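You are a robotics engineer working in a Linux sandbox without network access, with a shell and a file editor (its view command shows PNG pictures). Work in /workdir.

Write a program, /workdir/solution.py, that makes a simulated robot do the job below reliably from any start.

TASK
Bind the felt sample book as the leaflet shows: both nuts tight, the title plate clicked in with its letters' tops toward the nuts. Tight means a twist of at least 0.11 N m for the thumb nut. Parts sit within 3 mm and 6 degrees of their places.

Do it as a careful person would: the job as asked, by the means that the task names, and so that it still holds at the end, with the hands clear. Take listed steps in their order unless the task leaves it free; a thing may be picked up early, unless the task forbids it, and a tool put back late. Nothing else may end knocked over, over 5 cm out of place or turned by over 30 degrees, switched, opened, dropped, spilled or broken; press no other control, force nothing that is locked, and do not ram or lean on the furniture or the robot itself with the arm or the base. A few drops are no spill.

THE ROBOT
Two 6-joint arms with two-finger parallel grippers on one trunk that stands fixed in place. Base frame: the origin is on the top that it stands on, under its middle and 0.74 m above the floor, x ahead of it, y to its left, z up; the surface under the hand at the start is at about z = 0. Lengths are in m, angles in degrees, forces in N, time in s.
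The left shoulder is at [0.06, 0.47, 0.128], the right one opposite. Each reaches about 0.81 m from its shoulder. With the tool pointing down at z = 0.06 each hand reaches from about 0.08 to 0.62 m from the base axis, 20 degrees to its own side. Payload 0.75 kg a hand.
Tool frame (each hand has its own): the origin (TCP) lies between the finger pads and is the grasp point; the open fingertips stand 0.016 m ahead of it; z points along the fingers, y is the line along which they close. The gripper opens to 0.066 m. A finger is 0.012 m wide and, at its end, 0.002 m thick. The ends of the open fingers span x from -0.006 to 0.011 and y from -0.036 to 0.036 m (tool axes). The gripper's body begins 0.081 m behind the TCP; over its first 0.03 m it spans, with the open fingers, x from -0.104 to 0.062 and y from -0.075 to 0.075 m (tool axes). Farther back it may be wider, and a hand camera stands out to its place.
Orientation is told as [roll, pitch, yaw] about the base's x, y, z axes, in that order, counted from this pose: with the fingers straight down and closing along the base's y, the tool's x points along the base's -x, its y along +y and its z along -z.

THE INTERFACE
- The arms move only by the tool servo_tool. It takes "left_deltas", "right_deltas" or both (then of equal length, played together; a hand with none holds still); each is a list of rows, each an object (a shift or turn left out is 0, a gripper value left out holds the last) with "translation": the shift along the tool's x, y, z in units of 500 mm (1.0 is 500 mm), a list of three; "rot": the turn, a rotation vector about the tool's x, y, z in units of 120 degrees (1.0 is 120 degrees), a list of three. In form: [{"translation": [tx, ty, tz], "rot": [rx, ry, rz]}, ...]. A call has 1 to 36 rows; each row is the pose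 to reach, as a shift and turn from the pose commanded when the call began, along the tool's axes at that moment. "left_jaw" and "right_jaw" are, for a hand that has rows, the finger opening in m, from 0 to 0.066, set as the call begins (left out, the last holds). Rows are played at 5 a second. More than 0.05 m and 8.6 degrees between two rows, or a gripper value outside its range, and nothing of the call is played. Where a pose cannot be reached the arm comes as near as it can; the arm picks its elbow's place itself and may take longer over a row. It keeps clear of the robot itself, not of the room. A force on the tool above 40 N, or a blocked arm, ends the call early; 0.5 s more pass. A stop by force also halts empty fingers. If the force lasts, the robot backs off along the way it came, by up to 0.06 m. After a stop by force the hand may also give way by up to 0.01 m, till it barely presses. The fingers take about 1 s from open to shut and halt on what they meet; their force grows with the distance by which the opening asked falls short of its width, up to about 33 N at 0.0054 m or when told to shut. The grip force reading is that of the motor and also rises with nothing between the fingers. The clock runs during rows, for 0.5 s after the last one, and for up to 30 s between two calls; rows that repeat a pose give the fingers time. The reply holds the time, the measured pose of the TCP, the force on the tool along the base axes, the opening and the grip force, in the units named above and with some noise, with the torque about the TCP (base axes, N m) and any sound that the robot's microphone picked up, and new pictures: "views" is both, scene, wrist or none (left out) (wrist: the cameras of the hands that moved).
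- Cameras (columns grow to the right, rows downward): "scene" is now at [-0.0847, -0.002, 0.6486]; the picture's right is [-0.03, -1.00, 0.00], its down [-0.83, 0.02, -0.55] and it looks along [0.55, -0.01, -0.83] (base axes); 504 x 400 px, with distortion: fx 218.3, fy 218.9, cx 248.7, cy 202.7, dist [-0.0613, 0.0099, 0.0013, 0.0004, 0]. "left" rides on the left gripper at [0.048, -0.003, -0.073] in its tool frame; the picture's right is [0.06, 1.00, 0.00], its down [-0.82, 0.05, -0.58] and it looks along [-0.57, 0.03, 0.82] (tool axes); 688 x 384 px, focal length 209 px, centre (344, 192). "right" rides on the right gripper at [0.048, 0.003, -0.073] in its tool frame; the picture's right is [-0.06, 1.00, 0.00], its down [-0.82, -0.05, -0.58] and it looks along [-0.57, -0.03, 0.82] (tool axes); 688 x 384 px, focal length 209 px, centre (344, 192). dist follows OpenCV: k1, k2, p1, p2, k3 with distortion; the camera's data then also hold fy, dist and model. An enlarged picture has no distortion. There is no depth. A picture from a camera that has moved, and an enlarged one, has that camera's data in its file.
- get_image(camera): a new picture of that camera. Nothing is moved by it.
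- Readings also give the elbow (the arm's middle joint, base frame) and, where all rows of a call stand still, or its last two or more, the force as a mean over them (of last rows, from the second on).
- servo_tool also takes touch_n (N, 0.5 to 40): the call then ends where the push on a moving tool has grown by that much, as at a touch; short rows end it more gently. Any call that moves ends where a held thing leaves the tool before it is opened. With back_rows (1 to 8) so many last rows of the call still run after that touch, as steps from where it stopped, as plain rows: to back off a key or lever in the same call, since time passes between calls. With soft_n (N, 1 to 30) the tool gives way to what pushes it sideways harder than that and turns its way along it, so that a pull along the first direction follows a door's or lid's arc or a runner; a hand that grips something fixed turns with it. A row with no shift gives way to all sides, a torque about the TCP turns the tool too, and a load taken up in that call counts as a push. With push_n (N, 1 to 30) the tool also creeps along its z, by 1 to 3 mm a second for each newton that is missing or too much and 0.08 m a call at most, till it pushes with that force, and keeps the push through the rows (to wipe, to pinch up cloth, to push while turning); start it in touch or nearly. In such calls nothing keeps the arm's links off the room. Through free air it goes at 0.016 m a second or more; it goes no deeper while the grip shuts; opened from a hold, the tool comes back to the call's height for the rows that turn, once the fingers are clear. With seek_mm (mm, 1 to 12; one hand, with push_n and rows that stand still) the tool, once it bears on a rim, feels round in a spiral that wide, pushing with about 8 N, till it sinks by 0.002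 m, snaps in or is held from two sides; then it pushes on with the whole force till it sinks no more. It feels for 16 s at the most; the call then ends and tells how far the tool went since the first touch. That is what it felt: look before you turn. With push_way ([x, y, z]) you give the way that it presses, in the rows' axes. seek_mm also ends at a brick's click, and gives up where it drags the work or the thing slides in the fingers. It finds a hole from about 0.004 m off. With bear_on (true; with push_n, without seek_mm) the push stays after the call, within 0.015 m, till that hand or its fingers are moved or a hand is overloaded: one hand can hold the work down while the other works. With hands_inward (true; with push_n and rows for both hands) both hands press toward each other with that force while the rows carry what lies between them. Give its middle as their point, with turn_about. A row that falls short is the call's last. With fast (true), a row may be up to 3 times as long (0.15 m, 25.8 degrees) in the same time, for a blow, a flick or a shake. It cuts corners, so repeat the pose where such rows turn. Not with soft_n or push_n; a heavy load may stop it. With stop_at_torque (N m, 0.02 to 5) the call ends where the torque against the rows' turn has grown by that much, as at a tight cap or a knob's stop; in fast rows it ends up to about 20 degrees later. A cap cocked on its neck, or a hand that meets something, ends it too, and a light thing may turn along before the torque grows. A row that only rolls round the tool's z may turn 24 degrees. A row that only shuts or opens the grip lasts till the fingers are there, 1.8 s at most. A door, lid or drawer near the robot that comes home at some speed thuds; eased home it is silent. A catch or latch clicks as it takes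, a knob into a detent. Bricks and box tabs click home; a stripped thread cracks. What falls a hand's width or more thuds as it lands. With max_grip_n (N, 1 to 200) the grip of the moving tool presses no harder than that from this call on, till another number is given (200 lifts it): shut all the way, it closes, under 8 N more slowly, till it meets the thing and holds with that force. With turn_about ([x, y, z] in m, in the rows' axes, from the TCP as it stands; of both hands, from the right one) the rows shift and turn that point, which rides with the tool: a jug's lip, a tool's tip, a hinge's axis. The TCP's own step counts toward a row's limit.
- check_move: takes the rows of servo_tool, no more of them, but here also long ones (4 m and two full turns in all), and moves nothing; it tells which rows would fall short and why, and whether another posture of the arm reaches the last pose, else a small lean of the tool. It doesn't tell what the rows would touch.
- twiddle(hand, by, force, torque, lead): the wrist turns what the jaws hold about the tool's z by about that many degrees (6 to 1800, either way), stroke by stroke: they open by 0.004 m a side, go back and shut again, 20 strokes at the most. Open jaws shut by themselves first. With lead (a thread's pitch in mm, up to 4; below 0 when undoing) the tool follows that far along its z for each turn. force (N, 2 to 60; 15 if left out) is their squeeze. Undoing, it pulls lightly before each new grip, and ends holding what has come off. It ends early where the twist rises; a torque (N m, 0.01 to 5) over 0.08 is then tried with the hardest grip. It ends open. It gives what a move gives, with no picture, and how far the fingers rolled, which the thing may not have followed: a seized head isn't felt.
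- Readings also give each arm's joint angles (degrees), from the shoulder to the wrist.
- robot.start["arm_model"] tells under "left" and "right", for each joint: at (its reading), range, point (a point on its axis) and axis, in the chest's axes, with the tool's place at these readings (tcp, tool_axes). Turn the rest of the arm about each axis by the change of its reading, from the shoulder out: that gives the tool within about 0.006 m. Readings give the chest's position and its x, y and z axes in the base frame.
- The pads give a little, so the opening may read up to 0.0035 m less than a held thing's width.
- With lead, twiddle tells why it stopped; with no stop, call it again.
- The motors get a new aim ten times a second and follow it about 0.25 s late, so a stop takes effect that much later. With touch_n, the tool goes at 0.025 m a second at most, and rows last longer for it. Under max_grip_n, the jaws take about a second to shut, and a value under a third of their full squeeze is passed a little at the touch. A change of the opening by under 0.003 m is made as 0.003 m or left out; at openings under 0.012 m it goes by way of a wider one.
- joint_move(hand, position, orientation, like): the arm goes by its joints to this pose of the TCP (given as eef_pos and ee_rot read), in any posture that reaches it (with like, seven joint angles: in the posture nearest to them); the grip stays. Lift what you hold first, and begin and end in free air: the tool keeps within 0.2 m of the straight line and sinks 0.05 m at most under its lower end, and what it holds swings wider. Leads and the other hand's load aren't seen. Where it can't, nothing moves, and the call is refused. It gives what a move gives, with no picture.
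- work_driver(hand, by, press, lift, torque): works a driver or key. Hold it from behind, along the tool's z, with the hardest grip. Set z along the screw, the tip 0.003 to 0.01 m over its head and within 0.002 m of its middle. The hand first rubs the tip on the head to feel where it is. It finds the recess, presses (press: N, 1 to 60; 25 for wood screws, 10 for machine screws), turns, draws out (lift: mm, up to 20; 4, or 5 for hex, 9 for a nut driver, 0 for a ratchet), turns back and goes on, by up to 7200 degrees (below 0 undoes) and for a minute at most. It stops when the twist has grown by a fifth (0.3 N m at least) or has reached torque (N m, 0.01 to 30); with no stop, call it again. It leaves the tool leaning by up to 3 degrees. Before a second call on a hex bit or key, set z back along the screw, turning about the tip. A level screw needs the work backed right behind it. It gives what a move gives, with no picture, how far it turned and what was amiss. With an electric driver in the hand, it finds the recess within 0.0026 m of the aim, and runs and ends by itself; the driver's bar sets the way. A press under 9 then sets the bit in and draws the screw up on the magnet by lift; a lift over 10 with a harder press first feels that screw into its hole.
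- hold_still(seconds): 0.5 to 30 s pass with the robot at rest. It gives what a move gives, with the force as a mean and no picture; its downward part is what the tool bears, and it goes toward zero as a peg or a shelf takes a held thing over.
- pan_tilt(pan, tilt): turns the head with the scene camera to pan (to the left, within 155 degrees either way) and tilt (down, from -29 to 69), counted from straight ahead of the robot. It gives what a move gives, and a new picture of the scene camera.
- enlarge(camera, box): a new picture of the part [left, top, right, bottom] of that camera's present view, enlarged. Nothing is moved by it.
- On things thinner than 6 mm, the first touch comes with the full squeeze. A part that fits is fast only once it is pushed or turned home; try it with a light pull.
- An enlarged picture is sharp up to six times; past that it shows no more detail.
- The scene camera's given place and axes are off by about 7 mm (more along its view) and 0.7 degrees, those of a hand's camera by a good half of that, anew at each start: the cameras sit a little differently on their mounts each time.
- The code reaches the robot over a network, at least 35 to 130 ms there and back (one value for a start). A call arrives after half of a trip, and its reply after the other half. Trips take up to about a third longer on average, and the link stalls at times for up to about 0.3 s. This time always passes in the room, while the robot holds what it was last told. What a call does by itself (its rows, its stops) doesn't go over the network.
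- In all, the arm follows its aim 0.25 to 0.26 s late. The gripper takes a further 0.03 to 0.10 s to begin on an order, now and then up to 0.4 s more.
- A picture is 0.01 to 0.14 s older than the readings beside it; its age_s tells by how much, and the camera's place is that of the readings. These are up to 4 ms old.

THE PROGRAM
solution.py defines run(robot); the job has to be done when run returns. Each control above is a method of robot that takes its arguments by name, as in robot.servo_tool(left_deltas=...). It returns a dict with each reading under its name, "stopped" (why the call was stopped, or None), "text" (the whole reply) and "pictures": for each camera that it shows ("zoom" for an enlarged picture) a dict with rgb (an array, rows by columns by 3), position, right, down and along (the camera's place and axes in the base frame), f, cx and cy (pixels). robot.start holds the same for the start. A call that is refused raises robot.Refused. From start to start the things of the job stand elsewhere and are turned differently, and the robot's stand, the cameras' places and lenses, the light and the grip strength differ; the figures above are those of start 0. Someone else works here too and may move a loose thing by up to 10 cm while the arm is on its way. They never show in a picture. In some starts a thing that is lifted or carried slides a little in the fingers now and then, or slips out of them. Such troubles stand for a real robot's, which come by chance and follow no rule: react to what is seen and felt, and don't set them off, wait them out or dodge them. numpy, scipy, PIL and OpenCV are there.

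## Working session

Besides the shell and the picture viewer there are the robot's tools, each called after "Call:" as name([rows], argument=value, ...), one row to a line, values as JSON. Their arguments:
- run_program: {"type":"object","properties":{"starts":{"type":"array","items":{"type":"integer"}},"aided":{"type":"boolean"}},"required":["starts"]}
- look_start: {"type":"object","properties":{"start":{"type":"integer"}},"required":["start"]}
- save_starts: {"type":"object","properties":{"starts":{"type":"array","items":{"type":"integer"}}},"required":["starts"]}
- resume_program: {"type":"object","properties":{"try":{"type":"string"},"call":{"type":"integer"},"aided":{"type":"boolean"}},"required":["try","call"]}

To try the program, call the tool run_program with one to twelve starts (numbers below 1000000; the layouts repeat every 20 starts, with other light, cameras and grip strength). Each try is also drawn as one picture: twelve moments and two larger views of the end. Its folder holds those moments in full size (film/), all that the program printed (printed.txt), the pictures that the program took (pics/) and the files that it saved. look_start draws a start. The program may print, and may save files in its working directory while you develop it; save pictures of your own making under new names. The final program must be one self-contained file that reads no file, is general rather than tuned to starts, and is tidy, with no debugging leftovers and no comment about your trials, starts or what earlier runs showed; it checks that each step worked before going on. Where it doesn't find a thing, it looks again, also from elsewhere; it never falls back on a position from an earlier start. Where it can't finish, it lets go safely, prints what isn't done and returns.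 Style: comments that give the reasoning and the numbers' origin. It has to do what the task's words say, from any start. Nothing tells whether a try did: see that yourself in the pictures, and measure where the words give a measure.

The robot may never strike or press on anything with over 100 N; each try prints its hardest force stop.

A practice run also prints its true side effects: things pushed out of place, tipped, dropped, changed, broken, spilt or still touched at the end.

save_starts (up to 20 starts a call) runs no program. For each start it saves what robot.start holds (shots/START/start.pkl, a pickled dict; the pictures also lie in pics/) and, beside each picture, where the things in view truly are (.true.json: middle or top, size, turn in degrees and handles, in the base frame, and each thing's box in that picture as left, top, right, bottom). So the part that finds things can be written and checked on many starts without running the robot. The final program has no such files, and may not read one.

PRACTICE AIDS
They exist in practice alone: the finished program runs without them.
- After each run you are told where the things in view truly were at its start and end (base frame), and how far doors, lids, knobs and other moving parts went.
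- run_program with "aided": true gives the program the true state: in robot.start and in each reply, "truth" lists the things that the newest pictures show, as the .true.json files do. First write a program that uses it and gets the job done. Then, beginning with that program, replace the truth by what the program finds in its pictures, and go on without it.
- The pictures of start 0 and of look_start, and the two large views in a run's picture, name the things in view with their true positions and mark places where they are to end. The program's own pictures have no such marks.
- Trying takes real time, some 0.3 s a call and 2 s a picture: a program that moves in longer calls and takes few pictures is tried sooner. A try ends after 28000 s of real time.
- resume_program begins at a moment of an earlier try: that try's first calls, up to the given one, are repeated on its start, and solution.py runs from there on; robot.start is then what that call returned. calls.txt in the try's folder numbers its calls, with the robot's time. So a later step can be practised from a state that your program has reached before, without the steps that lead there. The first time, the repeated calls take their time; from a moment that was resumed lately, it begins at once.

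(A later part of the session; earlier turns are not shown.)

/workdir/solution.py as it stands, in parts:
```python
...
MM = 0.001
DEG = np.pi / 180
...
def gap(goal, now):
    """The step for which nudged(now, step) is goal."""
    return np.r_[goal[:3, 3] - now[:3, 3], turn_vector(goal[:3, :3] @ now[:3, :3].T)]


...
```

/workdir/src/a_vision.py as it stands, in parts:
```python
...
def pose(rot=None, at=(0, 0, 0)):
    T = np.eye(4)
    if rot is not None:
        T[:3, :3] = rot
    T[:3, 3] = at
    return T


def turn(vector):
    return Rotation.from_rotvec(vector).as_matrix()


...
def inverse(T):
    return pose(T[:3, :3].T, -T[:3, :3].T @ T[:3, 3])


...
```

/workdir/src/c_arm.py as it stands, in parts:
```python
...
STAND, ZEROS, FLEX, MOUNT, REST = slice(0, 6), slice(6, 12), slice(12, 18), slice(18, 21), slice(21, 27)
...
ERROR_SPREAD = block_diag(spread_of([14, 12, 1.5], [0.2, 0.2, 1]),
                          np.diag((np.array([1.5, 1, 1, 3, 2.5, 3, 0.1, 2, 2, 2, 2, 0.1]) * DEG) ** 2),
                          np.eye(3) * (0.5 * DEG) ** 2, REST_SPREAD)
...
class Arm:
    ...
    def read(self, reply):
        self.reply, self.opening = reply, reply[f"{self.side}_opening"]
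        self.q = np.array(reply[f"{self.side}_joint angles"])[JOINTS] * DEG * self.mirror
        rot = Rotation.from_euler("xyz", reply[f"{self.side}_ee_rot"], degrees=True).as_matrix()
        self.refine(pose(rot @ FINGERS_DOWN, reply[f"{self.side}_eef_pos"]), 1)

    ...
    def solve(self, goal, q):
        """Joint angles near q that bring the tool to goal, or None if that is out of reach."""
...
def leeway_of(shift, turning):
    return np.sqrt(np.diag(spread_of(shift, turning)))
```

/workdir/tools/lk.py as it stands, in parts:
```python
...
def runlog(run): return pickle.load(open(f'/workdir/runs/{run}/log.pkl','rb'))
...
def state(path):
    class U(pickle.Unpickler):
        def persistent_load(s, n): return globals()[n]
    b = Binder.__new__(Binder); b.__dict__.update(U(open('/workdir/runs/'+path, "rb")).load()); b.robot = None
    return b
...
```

View /workdir/pics/m.png

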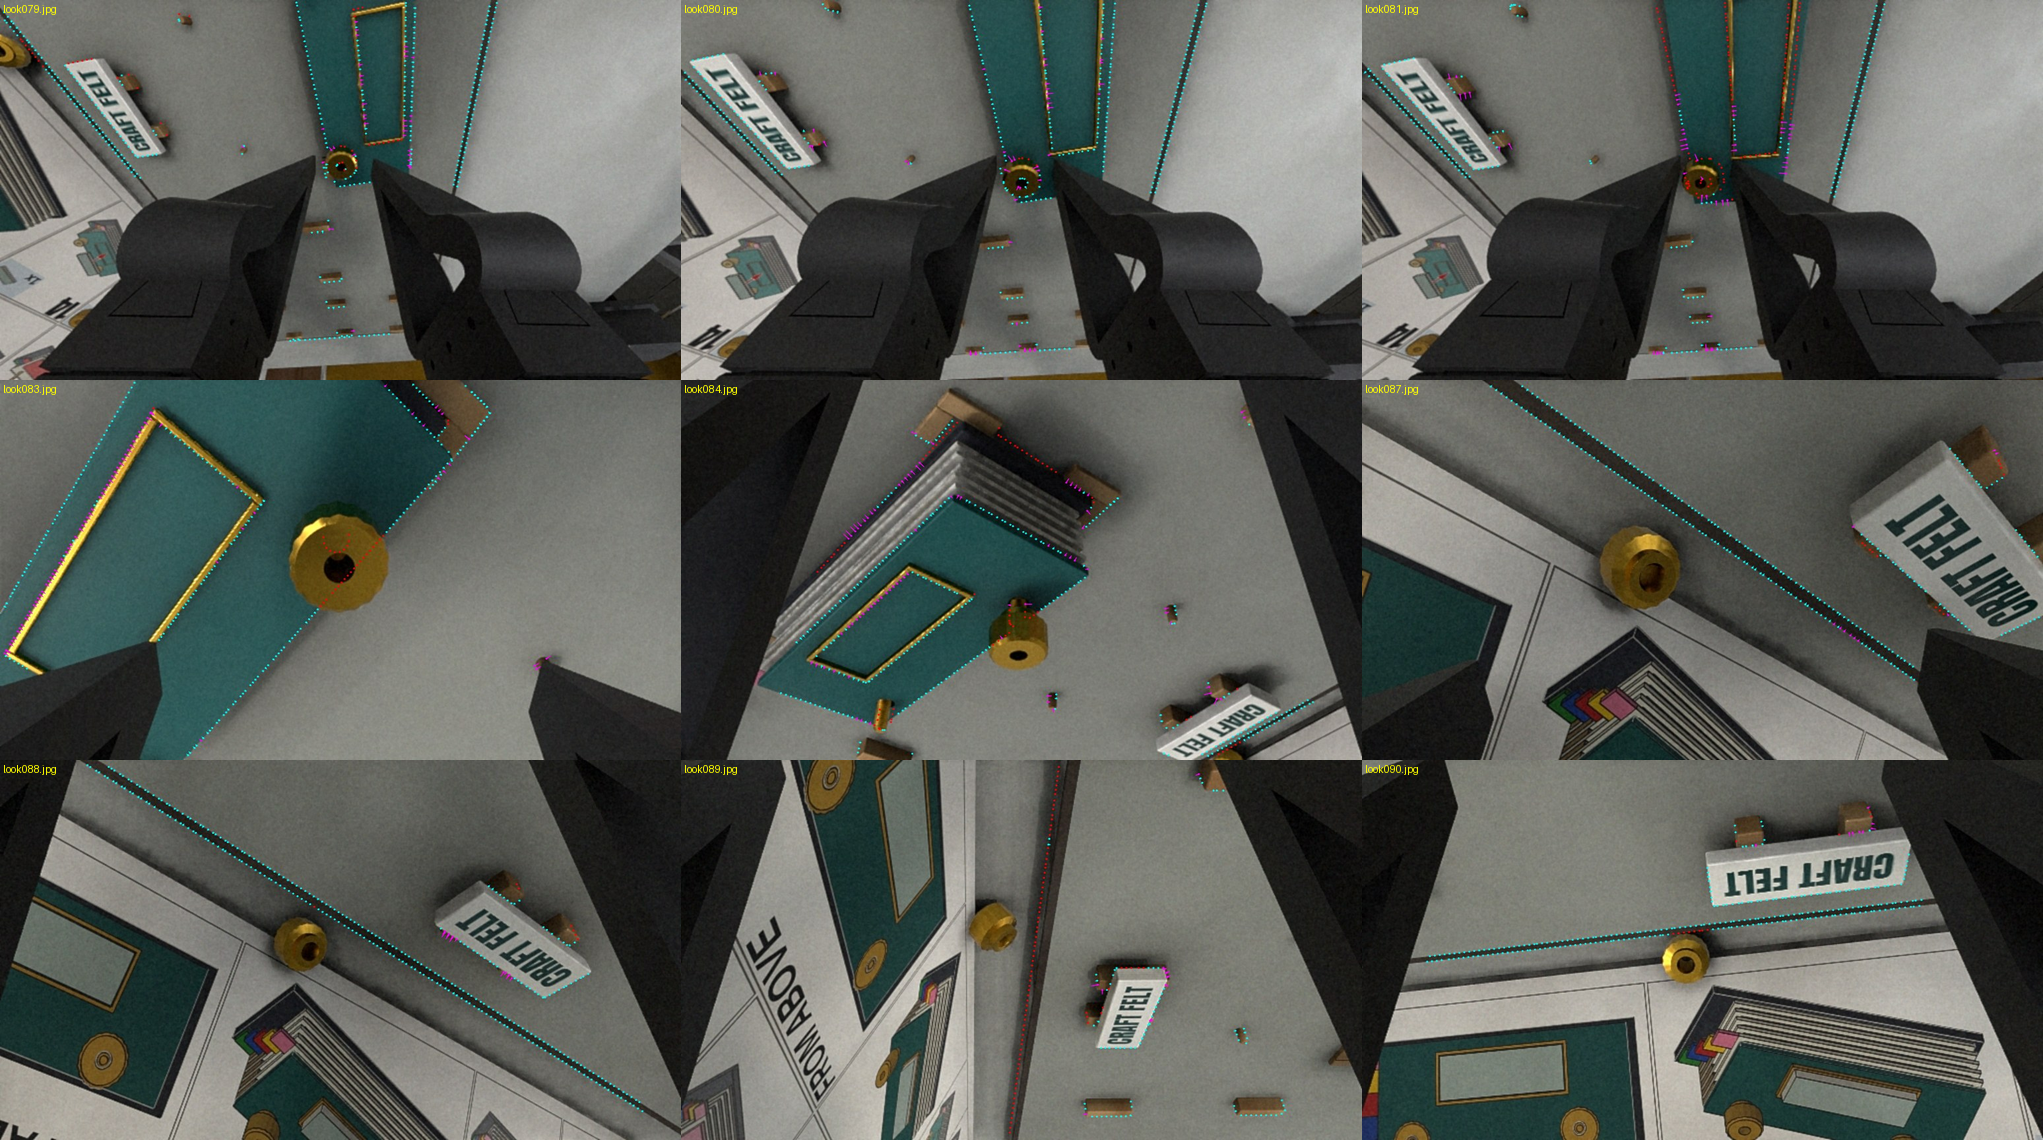

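```bash
cd /workdir; cat > /tmp/b1.py <<'EOF'
exec(open('/workdir/tools/lk.py').read())
from scipy.optimize import least_squares
def batch(run,show=False):
    st=sorted(glob.glob(f'runs/{run}/state*.pkl'))[0]; b=state(st[5:]); L=runlog(run)
    for arm in b.arms:
        ls=[l for l in L['looks'] if l['side']==arm.side]
        if len(ls)<10: continue
        sd=np.sqrt(np.diag(ERROR_SPREAD))[:21]
        def res(p,full=False):
            e=np.r_[p[:21]*sd,np.zeros(6)]; r=[]
            for l in ls:
                tool=arm.tool(l['q'],e); cam=tool@pose(turn(e[MOUNT]),p[21:]*MM)@l['eye']
                # residual at the finger ends
                seen=l['T']@inverse(cam)@tool
                r.append(gap(seen,tool)/leeway_of(0.7,0.2))
            return np.array(r) if full else np.r_[np.ravel(r),p[:21],p[21:]/3]
        s=least_squares(res,np.zeros(24),loss='soft_l1',max_nfev=8)
        r=res(s.x,True)*leeway_of(0.7,0.2)/leeway_of(1,1)
        print(run,arm.side,len(ls),'eye',ls[0]['eye'][:3,3]/MM,'shift',s.x[21:],'+-',np.sqrt(np.diag(np.linalg.inv(s.jac.T@s.jac)))[21:],'mount',s.x[18:21]*sd[18:21]/DEG,'rms',r.std(0))
        if show:
            for l,x in zip(ls,r): print('   ',l['call'],l['q']/DEG,x)
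for run in sys.argv[1:]: batch(run)
EOF
python /tmp/b1.py 033_start10 033_start4 033_start1 033_start2
```

```text
033_start10 left 50 eye [ 53.97  -5.03 -96.04] shift [-0.01 -0.    0.01] +- [0.63 0.25 1.19] mount [-0.02  0.02  0.01] rms [0.79 0.89 0.23 0.09 0.14 0.07]
033_start10 right 56 eye [ 44.68   0.32 -84.69] shift [ 1.12 -0.72  0.41] +- [0.33 0.22 0.91] mount [ 0.1  -0.32  0.02] rms [0.32 0.23 0.23 0.05 0.12 0.04]
033_start4 left 67 eye [ 45.74  -5.12 -93.85] shift [ 0.14 -0.03  0.01] +- [0.4  0.14 1.17] mount [-0.1  -0.18 -0.06] rms [0.83 1.6  0.84 0.17 0.11 0.11]
033_start4 right 38 eye [ 43.88   2.47 -92.01] shift [ 0.08  0.07 -0.02] +- [0.35 0.3  1.76] mount [ 0.05 -0.05  0.07] rms [0.52 0.42 0.34 0.2  0.18 0.13]
033_start1 left 65 eye [ 48.56   2.02 -92.24] shift [ 0.7   0.35 -0.06] +- [0.26 0.13 1.1 ] mount [ 0.14 -0.02 -0.03] rms [0.36 0.6  0.21 0.05 0.06 0.04]
033_start1 right 79 eye [ 42.45   1.14 -88.54] shift [ 0.04  0.01 -0.01] +- [0.16 0.15 0.95] mount [-0.05 -0.07  0.11] rms [0.5  0.52 0.35 0.12 0.14 0.09]
033_start2 left 57 eye [ 45.7   -3.79 -84.84] shift [ 0.02 -0.    0.01] +- [0.56 0.58 1.46] mount [-0.01 -0.13 -0.06] rms [0.73 0.62 0.41 0.07 0.1  0.07]
```

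```bash
cd /workdir; cat > /tmp/b1.py <<'EOF'
exec(open('/workdir/tools/lk.py').read())
def batch(run,show=False):
    st=sorted(glob.glob(f'runs/{run}/state*.pkl'))[0]; b=state(st[5:]); L=runlog(run)
    for arm in b.arms:
        ls=[l for l in L['looks'] if l['side']==arm.side]
        if len(ls)<10: continue
        sd=np.sqrt(np.diag(ERROR_SPREAD))[:21]
        def res(p):
            e=np.r_[p[:21]*sd,np.zeros(6)]; r=[]
            for l in ls:
                tool=arm.tool(l['q'],e); cam=tool@pose(turn(e[MOUNT]),p[21:]*MM)@l['eye']
                seen=l['T']@inverse(cam)@tool
                r.append(gap(seen,tool)/leeway_of(0.5,0.12))
            return np.r_[np.ravel(r),p[:21],p[21:]/3]
        p=np.r_[ls[-1]['errors'][:21]/sd,0,0,0]
        for it in range(4):
            r=res(p); J=np.column_stack([(res(p+1e-4*e)-r)/1e-4 for e in np.eye(24)]); d=np.zeros(24)
            for k in range(6):
                w=1/(1+((r+J@d)/2)**2) if it else np.ones(len(r)); w[-24:]=1
                H=J.T@(J*w[:,None]); d=-np.linalg.solve(H,J.T@(w*r))
            p=p+d
        r=res(p)[:-24].reshape(-1,6)*leeway_of(0.5,0.12)/leeway_of(1,1)
        print(run,arm.side,len(ls),'eye',ls[0]['eye'][:3,3]/MM,'shift',p[21:],'+-',np.sqrt(np.diag(np.linalg.inv(H)))[21:],'mount',p[18:21]*sd[18:21]/DEG,'rms',r.std(0))
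        if show==arm.side:
            for l,x in zip(ls,r): print('   ',l['call'],l['q']/DEG,x,l['errors'][REST][:3]/MM)
batch('033_start10','left')
for run in ('033_start4','033_start1','033_start2'): batch(run)
EOF
python /tmp/b1.py
```

```text
033_start10 left 50 eye [ 53.97  -5.03 -96.04] shift [ 1.67 -0.4  -0.5 ] +- [0.15 0.14 0.9 ] mount [-0.18  0.05  0.03] rms [0.27 0.18 0.15 0.05 0.05 0.05]
    8 [ 41.24   0.8   97.22  -0.29  81.67 -48.9 ] [-0.35  0.05 -0.15  0.02 -0.05  0.01] [ 0.   -0.02 -0.  ]
    10 [ 49.23  15.09  89.77  -0.13  75.37 -39.81] [ 0.08 -0.13 -0.09 -0.04  0.03 -0.02] [ 0.07  0.01 -0.02]
    18 [ 45.36   0.81 126.15  11.52  45.54 -51.34] [ 0.28  0.11 -0.06 -0.09  0.05  0.06] [ 0.14  0.18 -0.2 ]
    24 [ 59.37  24.07  86.59   6.7   60.5  -32.97] [-0.28 -0.1   0.    0.04 -0.02 -0.02] [-0.01 -0.08 -0.09]
    33 [ 59.75  24.15  86.16   6.53  60.51 -32.54] [-0.05 -0.1  -0.01  0.02 -0.04 -0.  ] [ 0.09 -0.06 -0.11]
    38 [ 58.35  26.91  83.73   6.37  61.63 -33.63] [-0.11 -0.14  0.16  0.01 -0.01  0.  ] [ 0.05 -0.08 -0.  ]
    45 [ 58.25  26.1   83.25   6.58  61.94 -33.96] [-0.03 -0.19  0.08 -0.02 -0.03  0.  ] [ 0.09 -0.11 -0.06]
    47 [ 14.66 -14.54 141.8   14.9   50.61 -83.71] [-0.09  0.02 -0.2  -0.03 -0.01  0.01] [-0.12  0.17 -0.14]
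    53 [ 57.55  25.02  84.86   7.18  60.5  -34.87] [ 0.04 -0.04 -0.08 -0.01 -0.    0.01] [ 0.08 -0.01 -0.13]
    59 [ 56.42  27.83  82.05   6.8   61.34 -35.67] [ 0.15 -0.03  0.2  -0.01  0.04  0.01] [ 0.15 -0.    0.09]
    64 [ 56.36  28.31  82.14   7.2   61.28 -35.92] [ 0.17 -0.37 -0.   -0.01  0.04  0.01] [ 0.17 -0.27 -0.08]
    75 [ 55.8   27.75  84.01   8.52  58.32 -37.5 ] [ 0.23 -0.29 -0.01 -0.01  0.03  0.04] [ 0.22 -0.2  -0.13]
    82 [ 56.29  25.81  82.73   6.93  61.07 -36.07] [ 0.2  -0.34 -0.11 -0.04 -0.04  0.05] [ 0.17 -0.25 -0.19]
    268 [ 28.44  24.43  91.13  12.08  59.45 -66.34] [ 0.02  0.02 -0.14 -0.08  0.    0.04] [ 0.05  0.05 -0.09]
    276 [ 59.84  22.82  88.13   6.38  58.31 -32.2 ] [ 0.01  0.09 -0.13  0.01 -0.    0.02] [-0.04  0.12 -0.16]
    282 [ 59.85  23.58  87.13   6.63  58.8  -32.17] [-0.07  0.04  0.03 -0.01  0.01  0.  ] [-0.09  0.08 -0.03]
    286 [ 58.17  25.57  85.34   7.12  59.68 -33.88] [ 0.03  0.03  0.02 -0.02  0.    0.01] [-0.01  0.07 -0.02]
    293 [ 58.54  24.1   84.35   6.4   60.76 -33.08] [ 0.36 -0.08  0.19 -0.07 -0.02  0.01] [ 0.24 -0.01  0.09]
    295 [  7.8   15.76 104.54  13.84  58.69 -88.43] [0.02 0.38 0.2  0.01 0.01 0.07] [0.07 0.22 0.18]
    302 [ 57.04  25.04  85.06   8.83  59.62 -35.99] [-0.39 -0.04  0.2   0.08 -0.1  -0.04] [-0.37  0.02  0.1 ]
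    306 [ 56.04  27.46  82.67   8.1   60.75 -36.47] [ 0.06  0.07 -0.13  0.05 -0.01 -0.01] [ 0.01  0.11 -0.15]
    313 [ 56.14  25.46  80.94   7.44  62.92 -35.92] [-0.03 -0.05  0.1   0.05  0.03 -0.03] [-0.07  0.   -0.  ]
    412 [ 35.4   11.6  111.17  12.32  50.79 -60.89] [ 0.03  0.25 -0.12 -0.06 -0.02  0.01] [-0.01  0.24 -0.1 ]
    418 [ 59.36  24.02  86.1    7.71  60.17 -32.86] [-0.02  0.13  0.03  0.03 -0.01 -0.01] [-0.06  0.17 -0.02]
    426 [ 59.56  24.25  85.76   7.87  60.78 -32.24] [-0.07  0.03  0.05  0.03 -0.   -0.  ] [-0.1   0.08  0.01]
    433 [ 59.28  23.93  86.38   8.09  60.37 -33.15] [-0.08  0.04  0.04  0.04 -0.   -0.01] [-0.1   0.08 -0.01]
    443 [ 59.36  24.27  85.5    7.98  60.98 -33.16] [ 0.14  0.07 -0.07  0.04 -0.02 -0.02] [ 0.09  0.11 -0.09]
    455 [ 59.32  24.07  85.89   8.09  60.63 -33.12] [-0.05  0.29  0.01  0.06  0.01 -0.01] [-0.05  0.3  -0.03]
    462 [ 59.42  24.03  86.18   7.81  60.23 -32.61] [-0.14 -0.01 -0.06  0.04  0.02 -0.02] [-0.16  0.05 -0.1 ]
    484 [ 57.86  26.56  83.97   8.11  61.15 -34.39] [-0.14  0.13  0.13  0.03  0.01 -0.01] [-0.16  0.14  0.11]
    491 [ 57.77  25.42  79.94   7.71  66.9  -33.73] [-0.01  0.08  0.17  0.03  0.03  0.01] [-0.02  0.06  0.15]
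    493 [ 10.37   1.27 124.54  14.66  52.72 -87.49] [-0.13  0.28  0.02  0.01 -0.04  0.  ] [-0.09  0.13  0.  ]
    499 [ 57.36  25.56  83.85   8.11  61.27 -35.38] [-0.37  0.03 -0.11  0.17 -0.13 -0.08] [-0.33  0.03 -0.12]
    509 [ 56.26  28.1   81.49   7.31  62.14 -35.95] [-0.08 -0.11  0.01  0.04 -0.   -0.03] [-0.08 -0.12  0.01]
    520 [ 56.09  28.6   81.55   7.85  61.82 -36.2 ] [ 0.17 -0.14 -0.13  0.01  0.03 -0.  ] [ 0.13 -0.15 -0.11]
    524 [ 56.    26.41  78.07   7.79  67.57 -35.48] [-0.09 -0.11  0.05  0.04  0.05 -0.01] [-0.08 -0.15  0.04]
    576 [49.81 31.15 58.87 -0.01 80.14  0.78] [ 0.36 -0.01 -0.17 -0.06  0.05 -0.02] [-0.59 -0.75 -0.16]
    578 [47.21 31.18 70.4  -0.25 78.88  0.37] [ 0.14  0.13  0.09 -0.04  0.    0.07] [-0.75 -0.74  0.37]
    580 [47.39 33.16 73.32 -0.14 73.88  0.53] [-0.01  0.05 -0.04  0.    0.    0.01] [-0.9  -0.78  0.27]
    587 [56.2  28.23 77.78 -0.43 73.    0.95] [-0.32  0.01  0.13 -0.03 -0.05 -0.  ] [-1.04 -0.58  0.39]
    602 [56.32 24.64 85.36 -0.85 66.73  2.19] [-0.37  0.13  0.   -0.05 -0.02  0.  ] [-1.12 -0.43  0.21]
    605 [56.32 23.11 83.78 -0.81 69.67  2.18] [-0.12  0.04  0.12 -0.05 -0.01  0.02] [-0.88 -0.52  0.31]
    607 [ 56.14  25.34  81.38   0.21  73.35 135.32] [ 0.05  0.34  0.02 -0.02  0.02 -0.01] [ 0.59 -2.78  0.3 ]
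    617 [ 55.96  26.19  84.64  -0.04  69.19 134.86] [ 0.06 -0.12  0.12  0.02  0.05 -0.02] [ 0.58 -3.15  0.37]
    630 [ 55.9   26.21  84.17   0.11  69.55 134.45] [ 0.1  -0.36  0.22  0.03  0.08 -0.  ] [ 0.61 -3.38  0.46]
    633 [55.98 22.34 72.64 -0.06 85.11  0.49] [-0.04 -0.09  0.1   0.03  0.05  0.02] [-0.72 -0.33  0.32]
    635 [55.56 29.12 73.45 -0.07 77.82  0.51] [ 0.22 -0.16 -0.44  0.04 -0.1   0.12] [-0.48 -0.38 -0.18]
    637 [ 55.14   5.57 109.02   0.01  65.73   0.1 ] [-0.09  0.34 -0.02 -0.07  0.04 -0.08] [-0.76  0.26  0.18]
    639 [69.13 15.39 94.95  0.01 69.91 64.21] [ 0.08  0.19 -0.57 -0.08 -0.11 -0.01] [-0.9  -1.02 -0.34]
    641 [ 41.75  15.55  94.75  -0.31  69.68 -63.18] [ 1.5  -0.36  0.17 -0.01  0.21 -0.27] [2.03 0.02 0.42]
033_start10 right 56 eye [ 44.68   0.32 -84.69] shift [ 1.47 -0.8   1.59] +- [0.22 0.15 0.65] mount [ 0.1  -0.32  0.02] rms [0.33 0.23 0.23 0.05 0.12 0.04]
033_start4 left 67 eye [ 45.74  -5.12 -93.85] shift [ 1.59  0.1  -0.23] +- [0.1  0.08 0.77] mount [-0.16 -0.36 -0.05] rms [0.27 0.24 0.27 0.05 0.09 0.07]
033_start4 right 38 eye [ 43.88   2.47 -92.01] shift [0.93 0.04 1.02] +- [0.18 0.16 1.16] mount [ 0.05 -0.42  0.08] rms [0.28 0.23 0.25 0.05 0.08 0.08]
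033_start1 left 65 eye [ 48.56   2.02 -92.24] shift [ 1.44  0.6  -0.34] +- [0.11 0.08 0.85] mount [ 0.14 -0.04 -0.03] rms [0.19 0.15 0.16 0.04 0.05 0.03]
033_start1 right 79 eye [ 42.45   1.14 -88.54] shift [ 0.57 -0.06  1.34] +- [0.09 0.09 0.66] mount [-0.07 -0.27  0.12] rms [0.24 0.17 0.23 0.05 0.07 0.05]
033_start2 left 57 eye [ 45.7   -3.79 -84.84] shift [0.38 0.91 0.7 ] +- [0.35 0.31 1.16] mount [ 0.09 -0.3  -0.06] rms [0.45 0.34 0.2  0.04 0.06 0.03]
```

```bash
cd /workdir; ls; wc -l src/*.py tools/*.py; cat build.sh; ls runs
```

```text
__pycache__
build.sh
pics
runs
shots
solution.py
src
start0
tools
   513 src/a_vision.py
   168 src/b_kit.py
   274 src/c_arm.py
   547 src/d_job.py
   301 tools/a_vision_old.py
    81 tools/ba.py
    30 tools/dev.py
    57 tools/fing.py
    79 tools/geom0.py
    27 tools/kin0.py
    66 tools/lk.py
    15 tools/mont.py
    19 tools/plot.py
     8 tools/rect.py
    19 tools/t1.py
    13 tools/t10.py
     8 tools/t11.py
    34 tools/t12.py
    15 tools/t13.py
    15 tools/t2.py
    29 tools/t3.py
    12 tools/t4.py
    22 tools/t5.py
    13 tools/t6.py
    14 tools/t7.py
    11 tools/t8.py
     7 tools/t9.py
    65 tools/tail.py
  2462 total
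#!/bin/bash
cd /workdir
cat src/a_vision.py src/b_kit.py src/c_arm.py src/d_job.py > solution.py
if [ "$1" != final ]; then cat tools/tail.py $1 >> solution.py; fi
python -m py_compile solution.py
002_start0
003_start0
004_start0
005_start10
005_start4
005_start9
006_start0
007_start0
008_start0
009_start0
010_start0
011_start0
012_start0
013_start0
014_start0
015_start0
016_start0
017_start0
018_start0
019_start10
019_start4
020_start0
021_start0
022_start0
023_start0
024_start0
025_start0
026_start0
027_start0
028_start0
029_start0
030_start0
031_start0
032_start0
033_start1
033_start10
033_start2
033_start4
```

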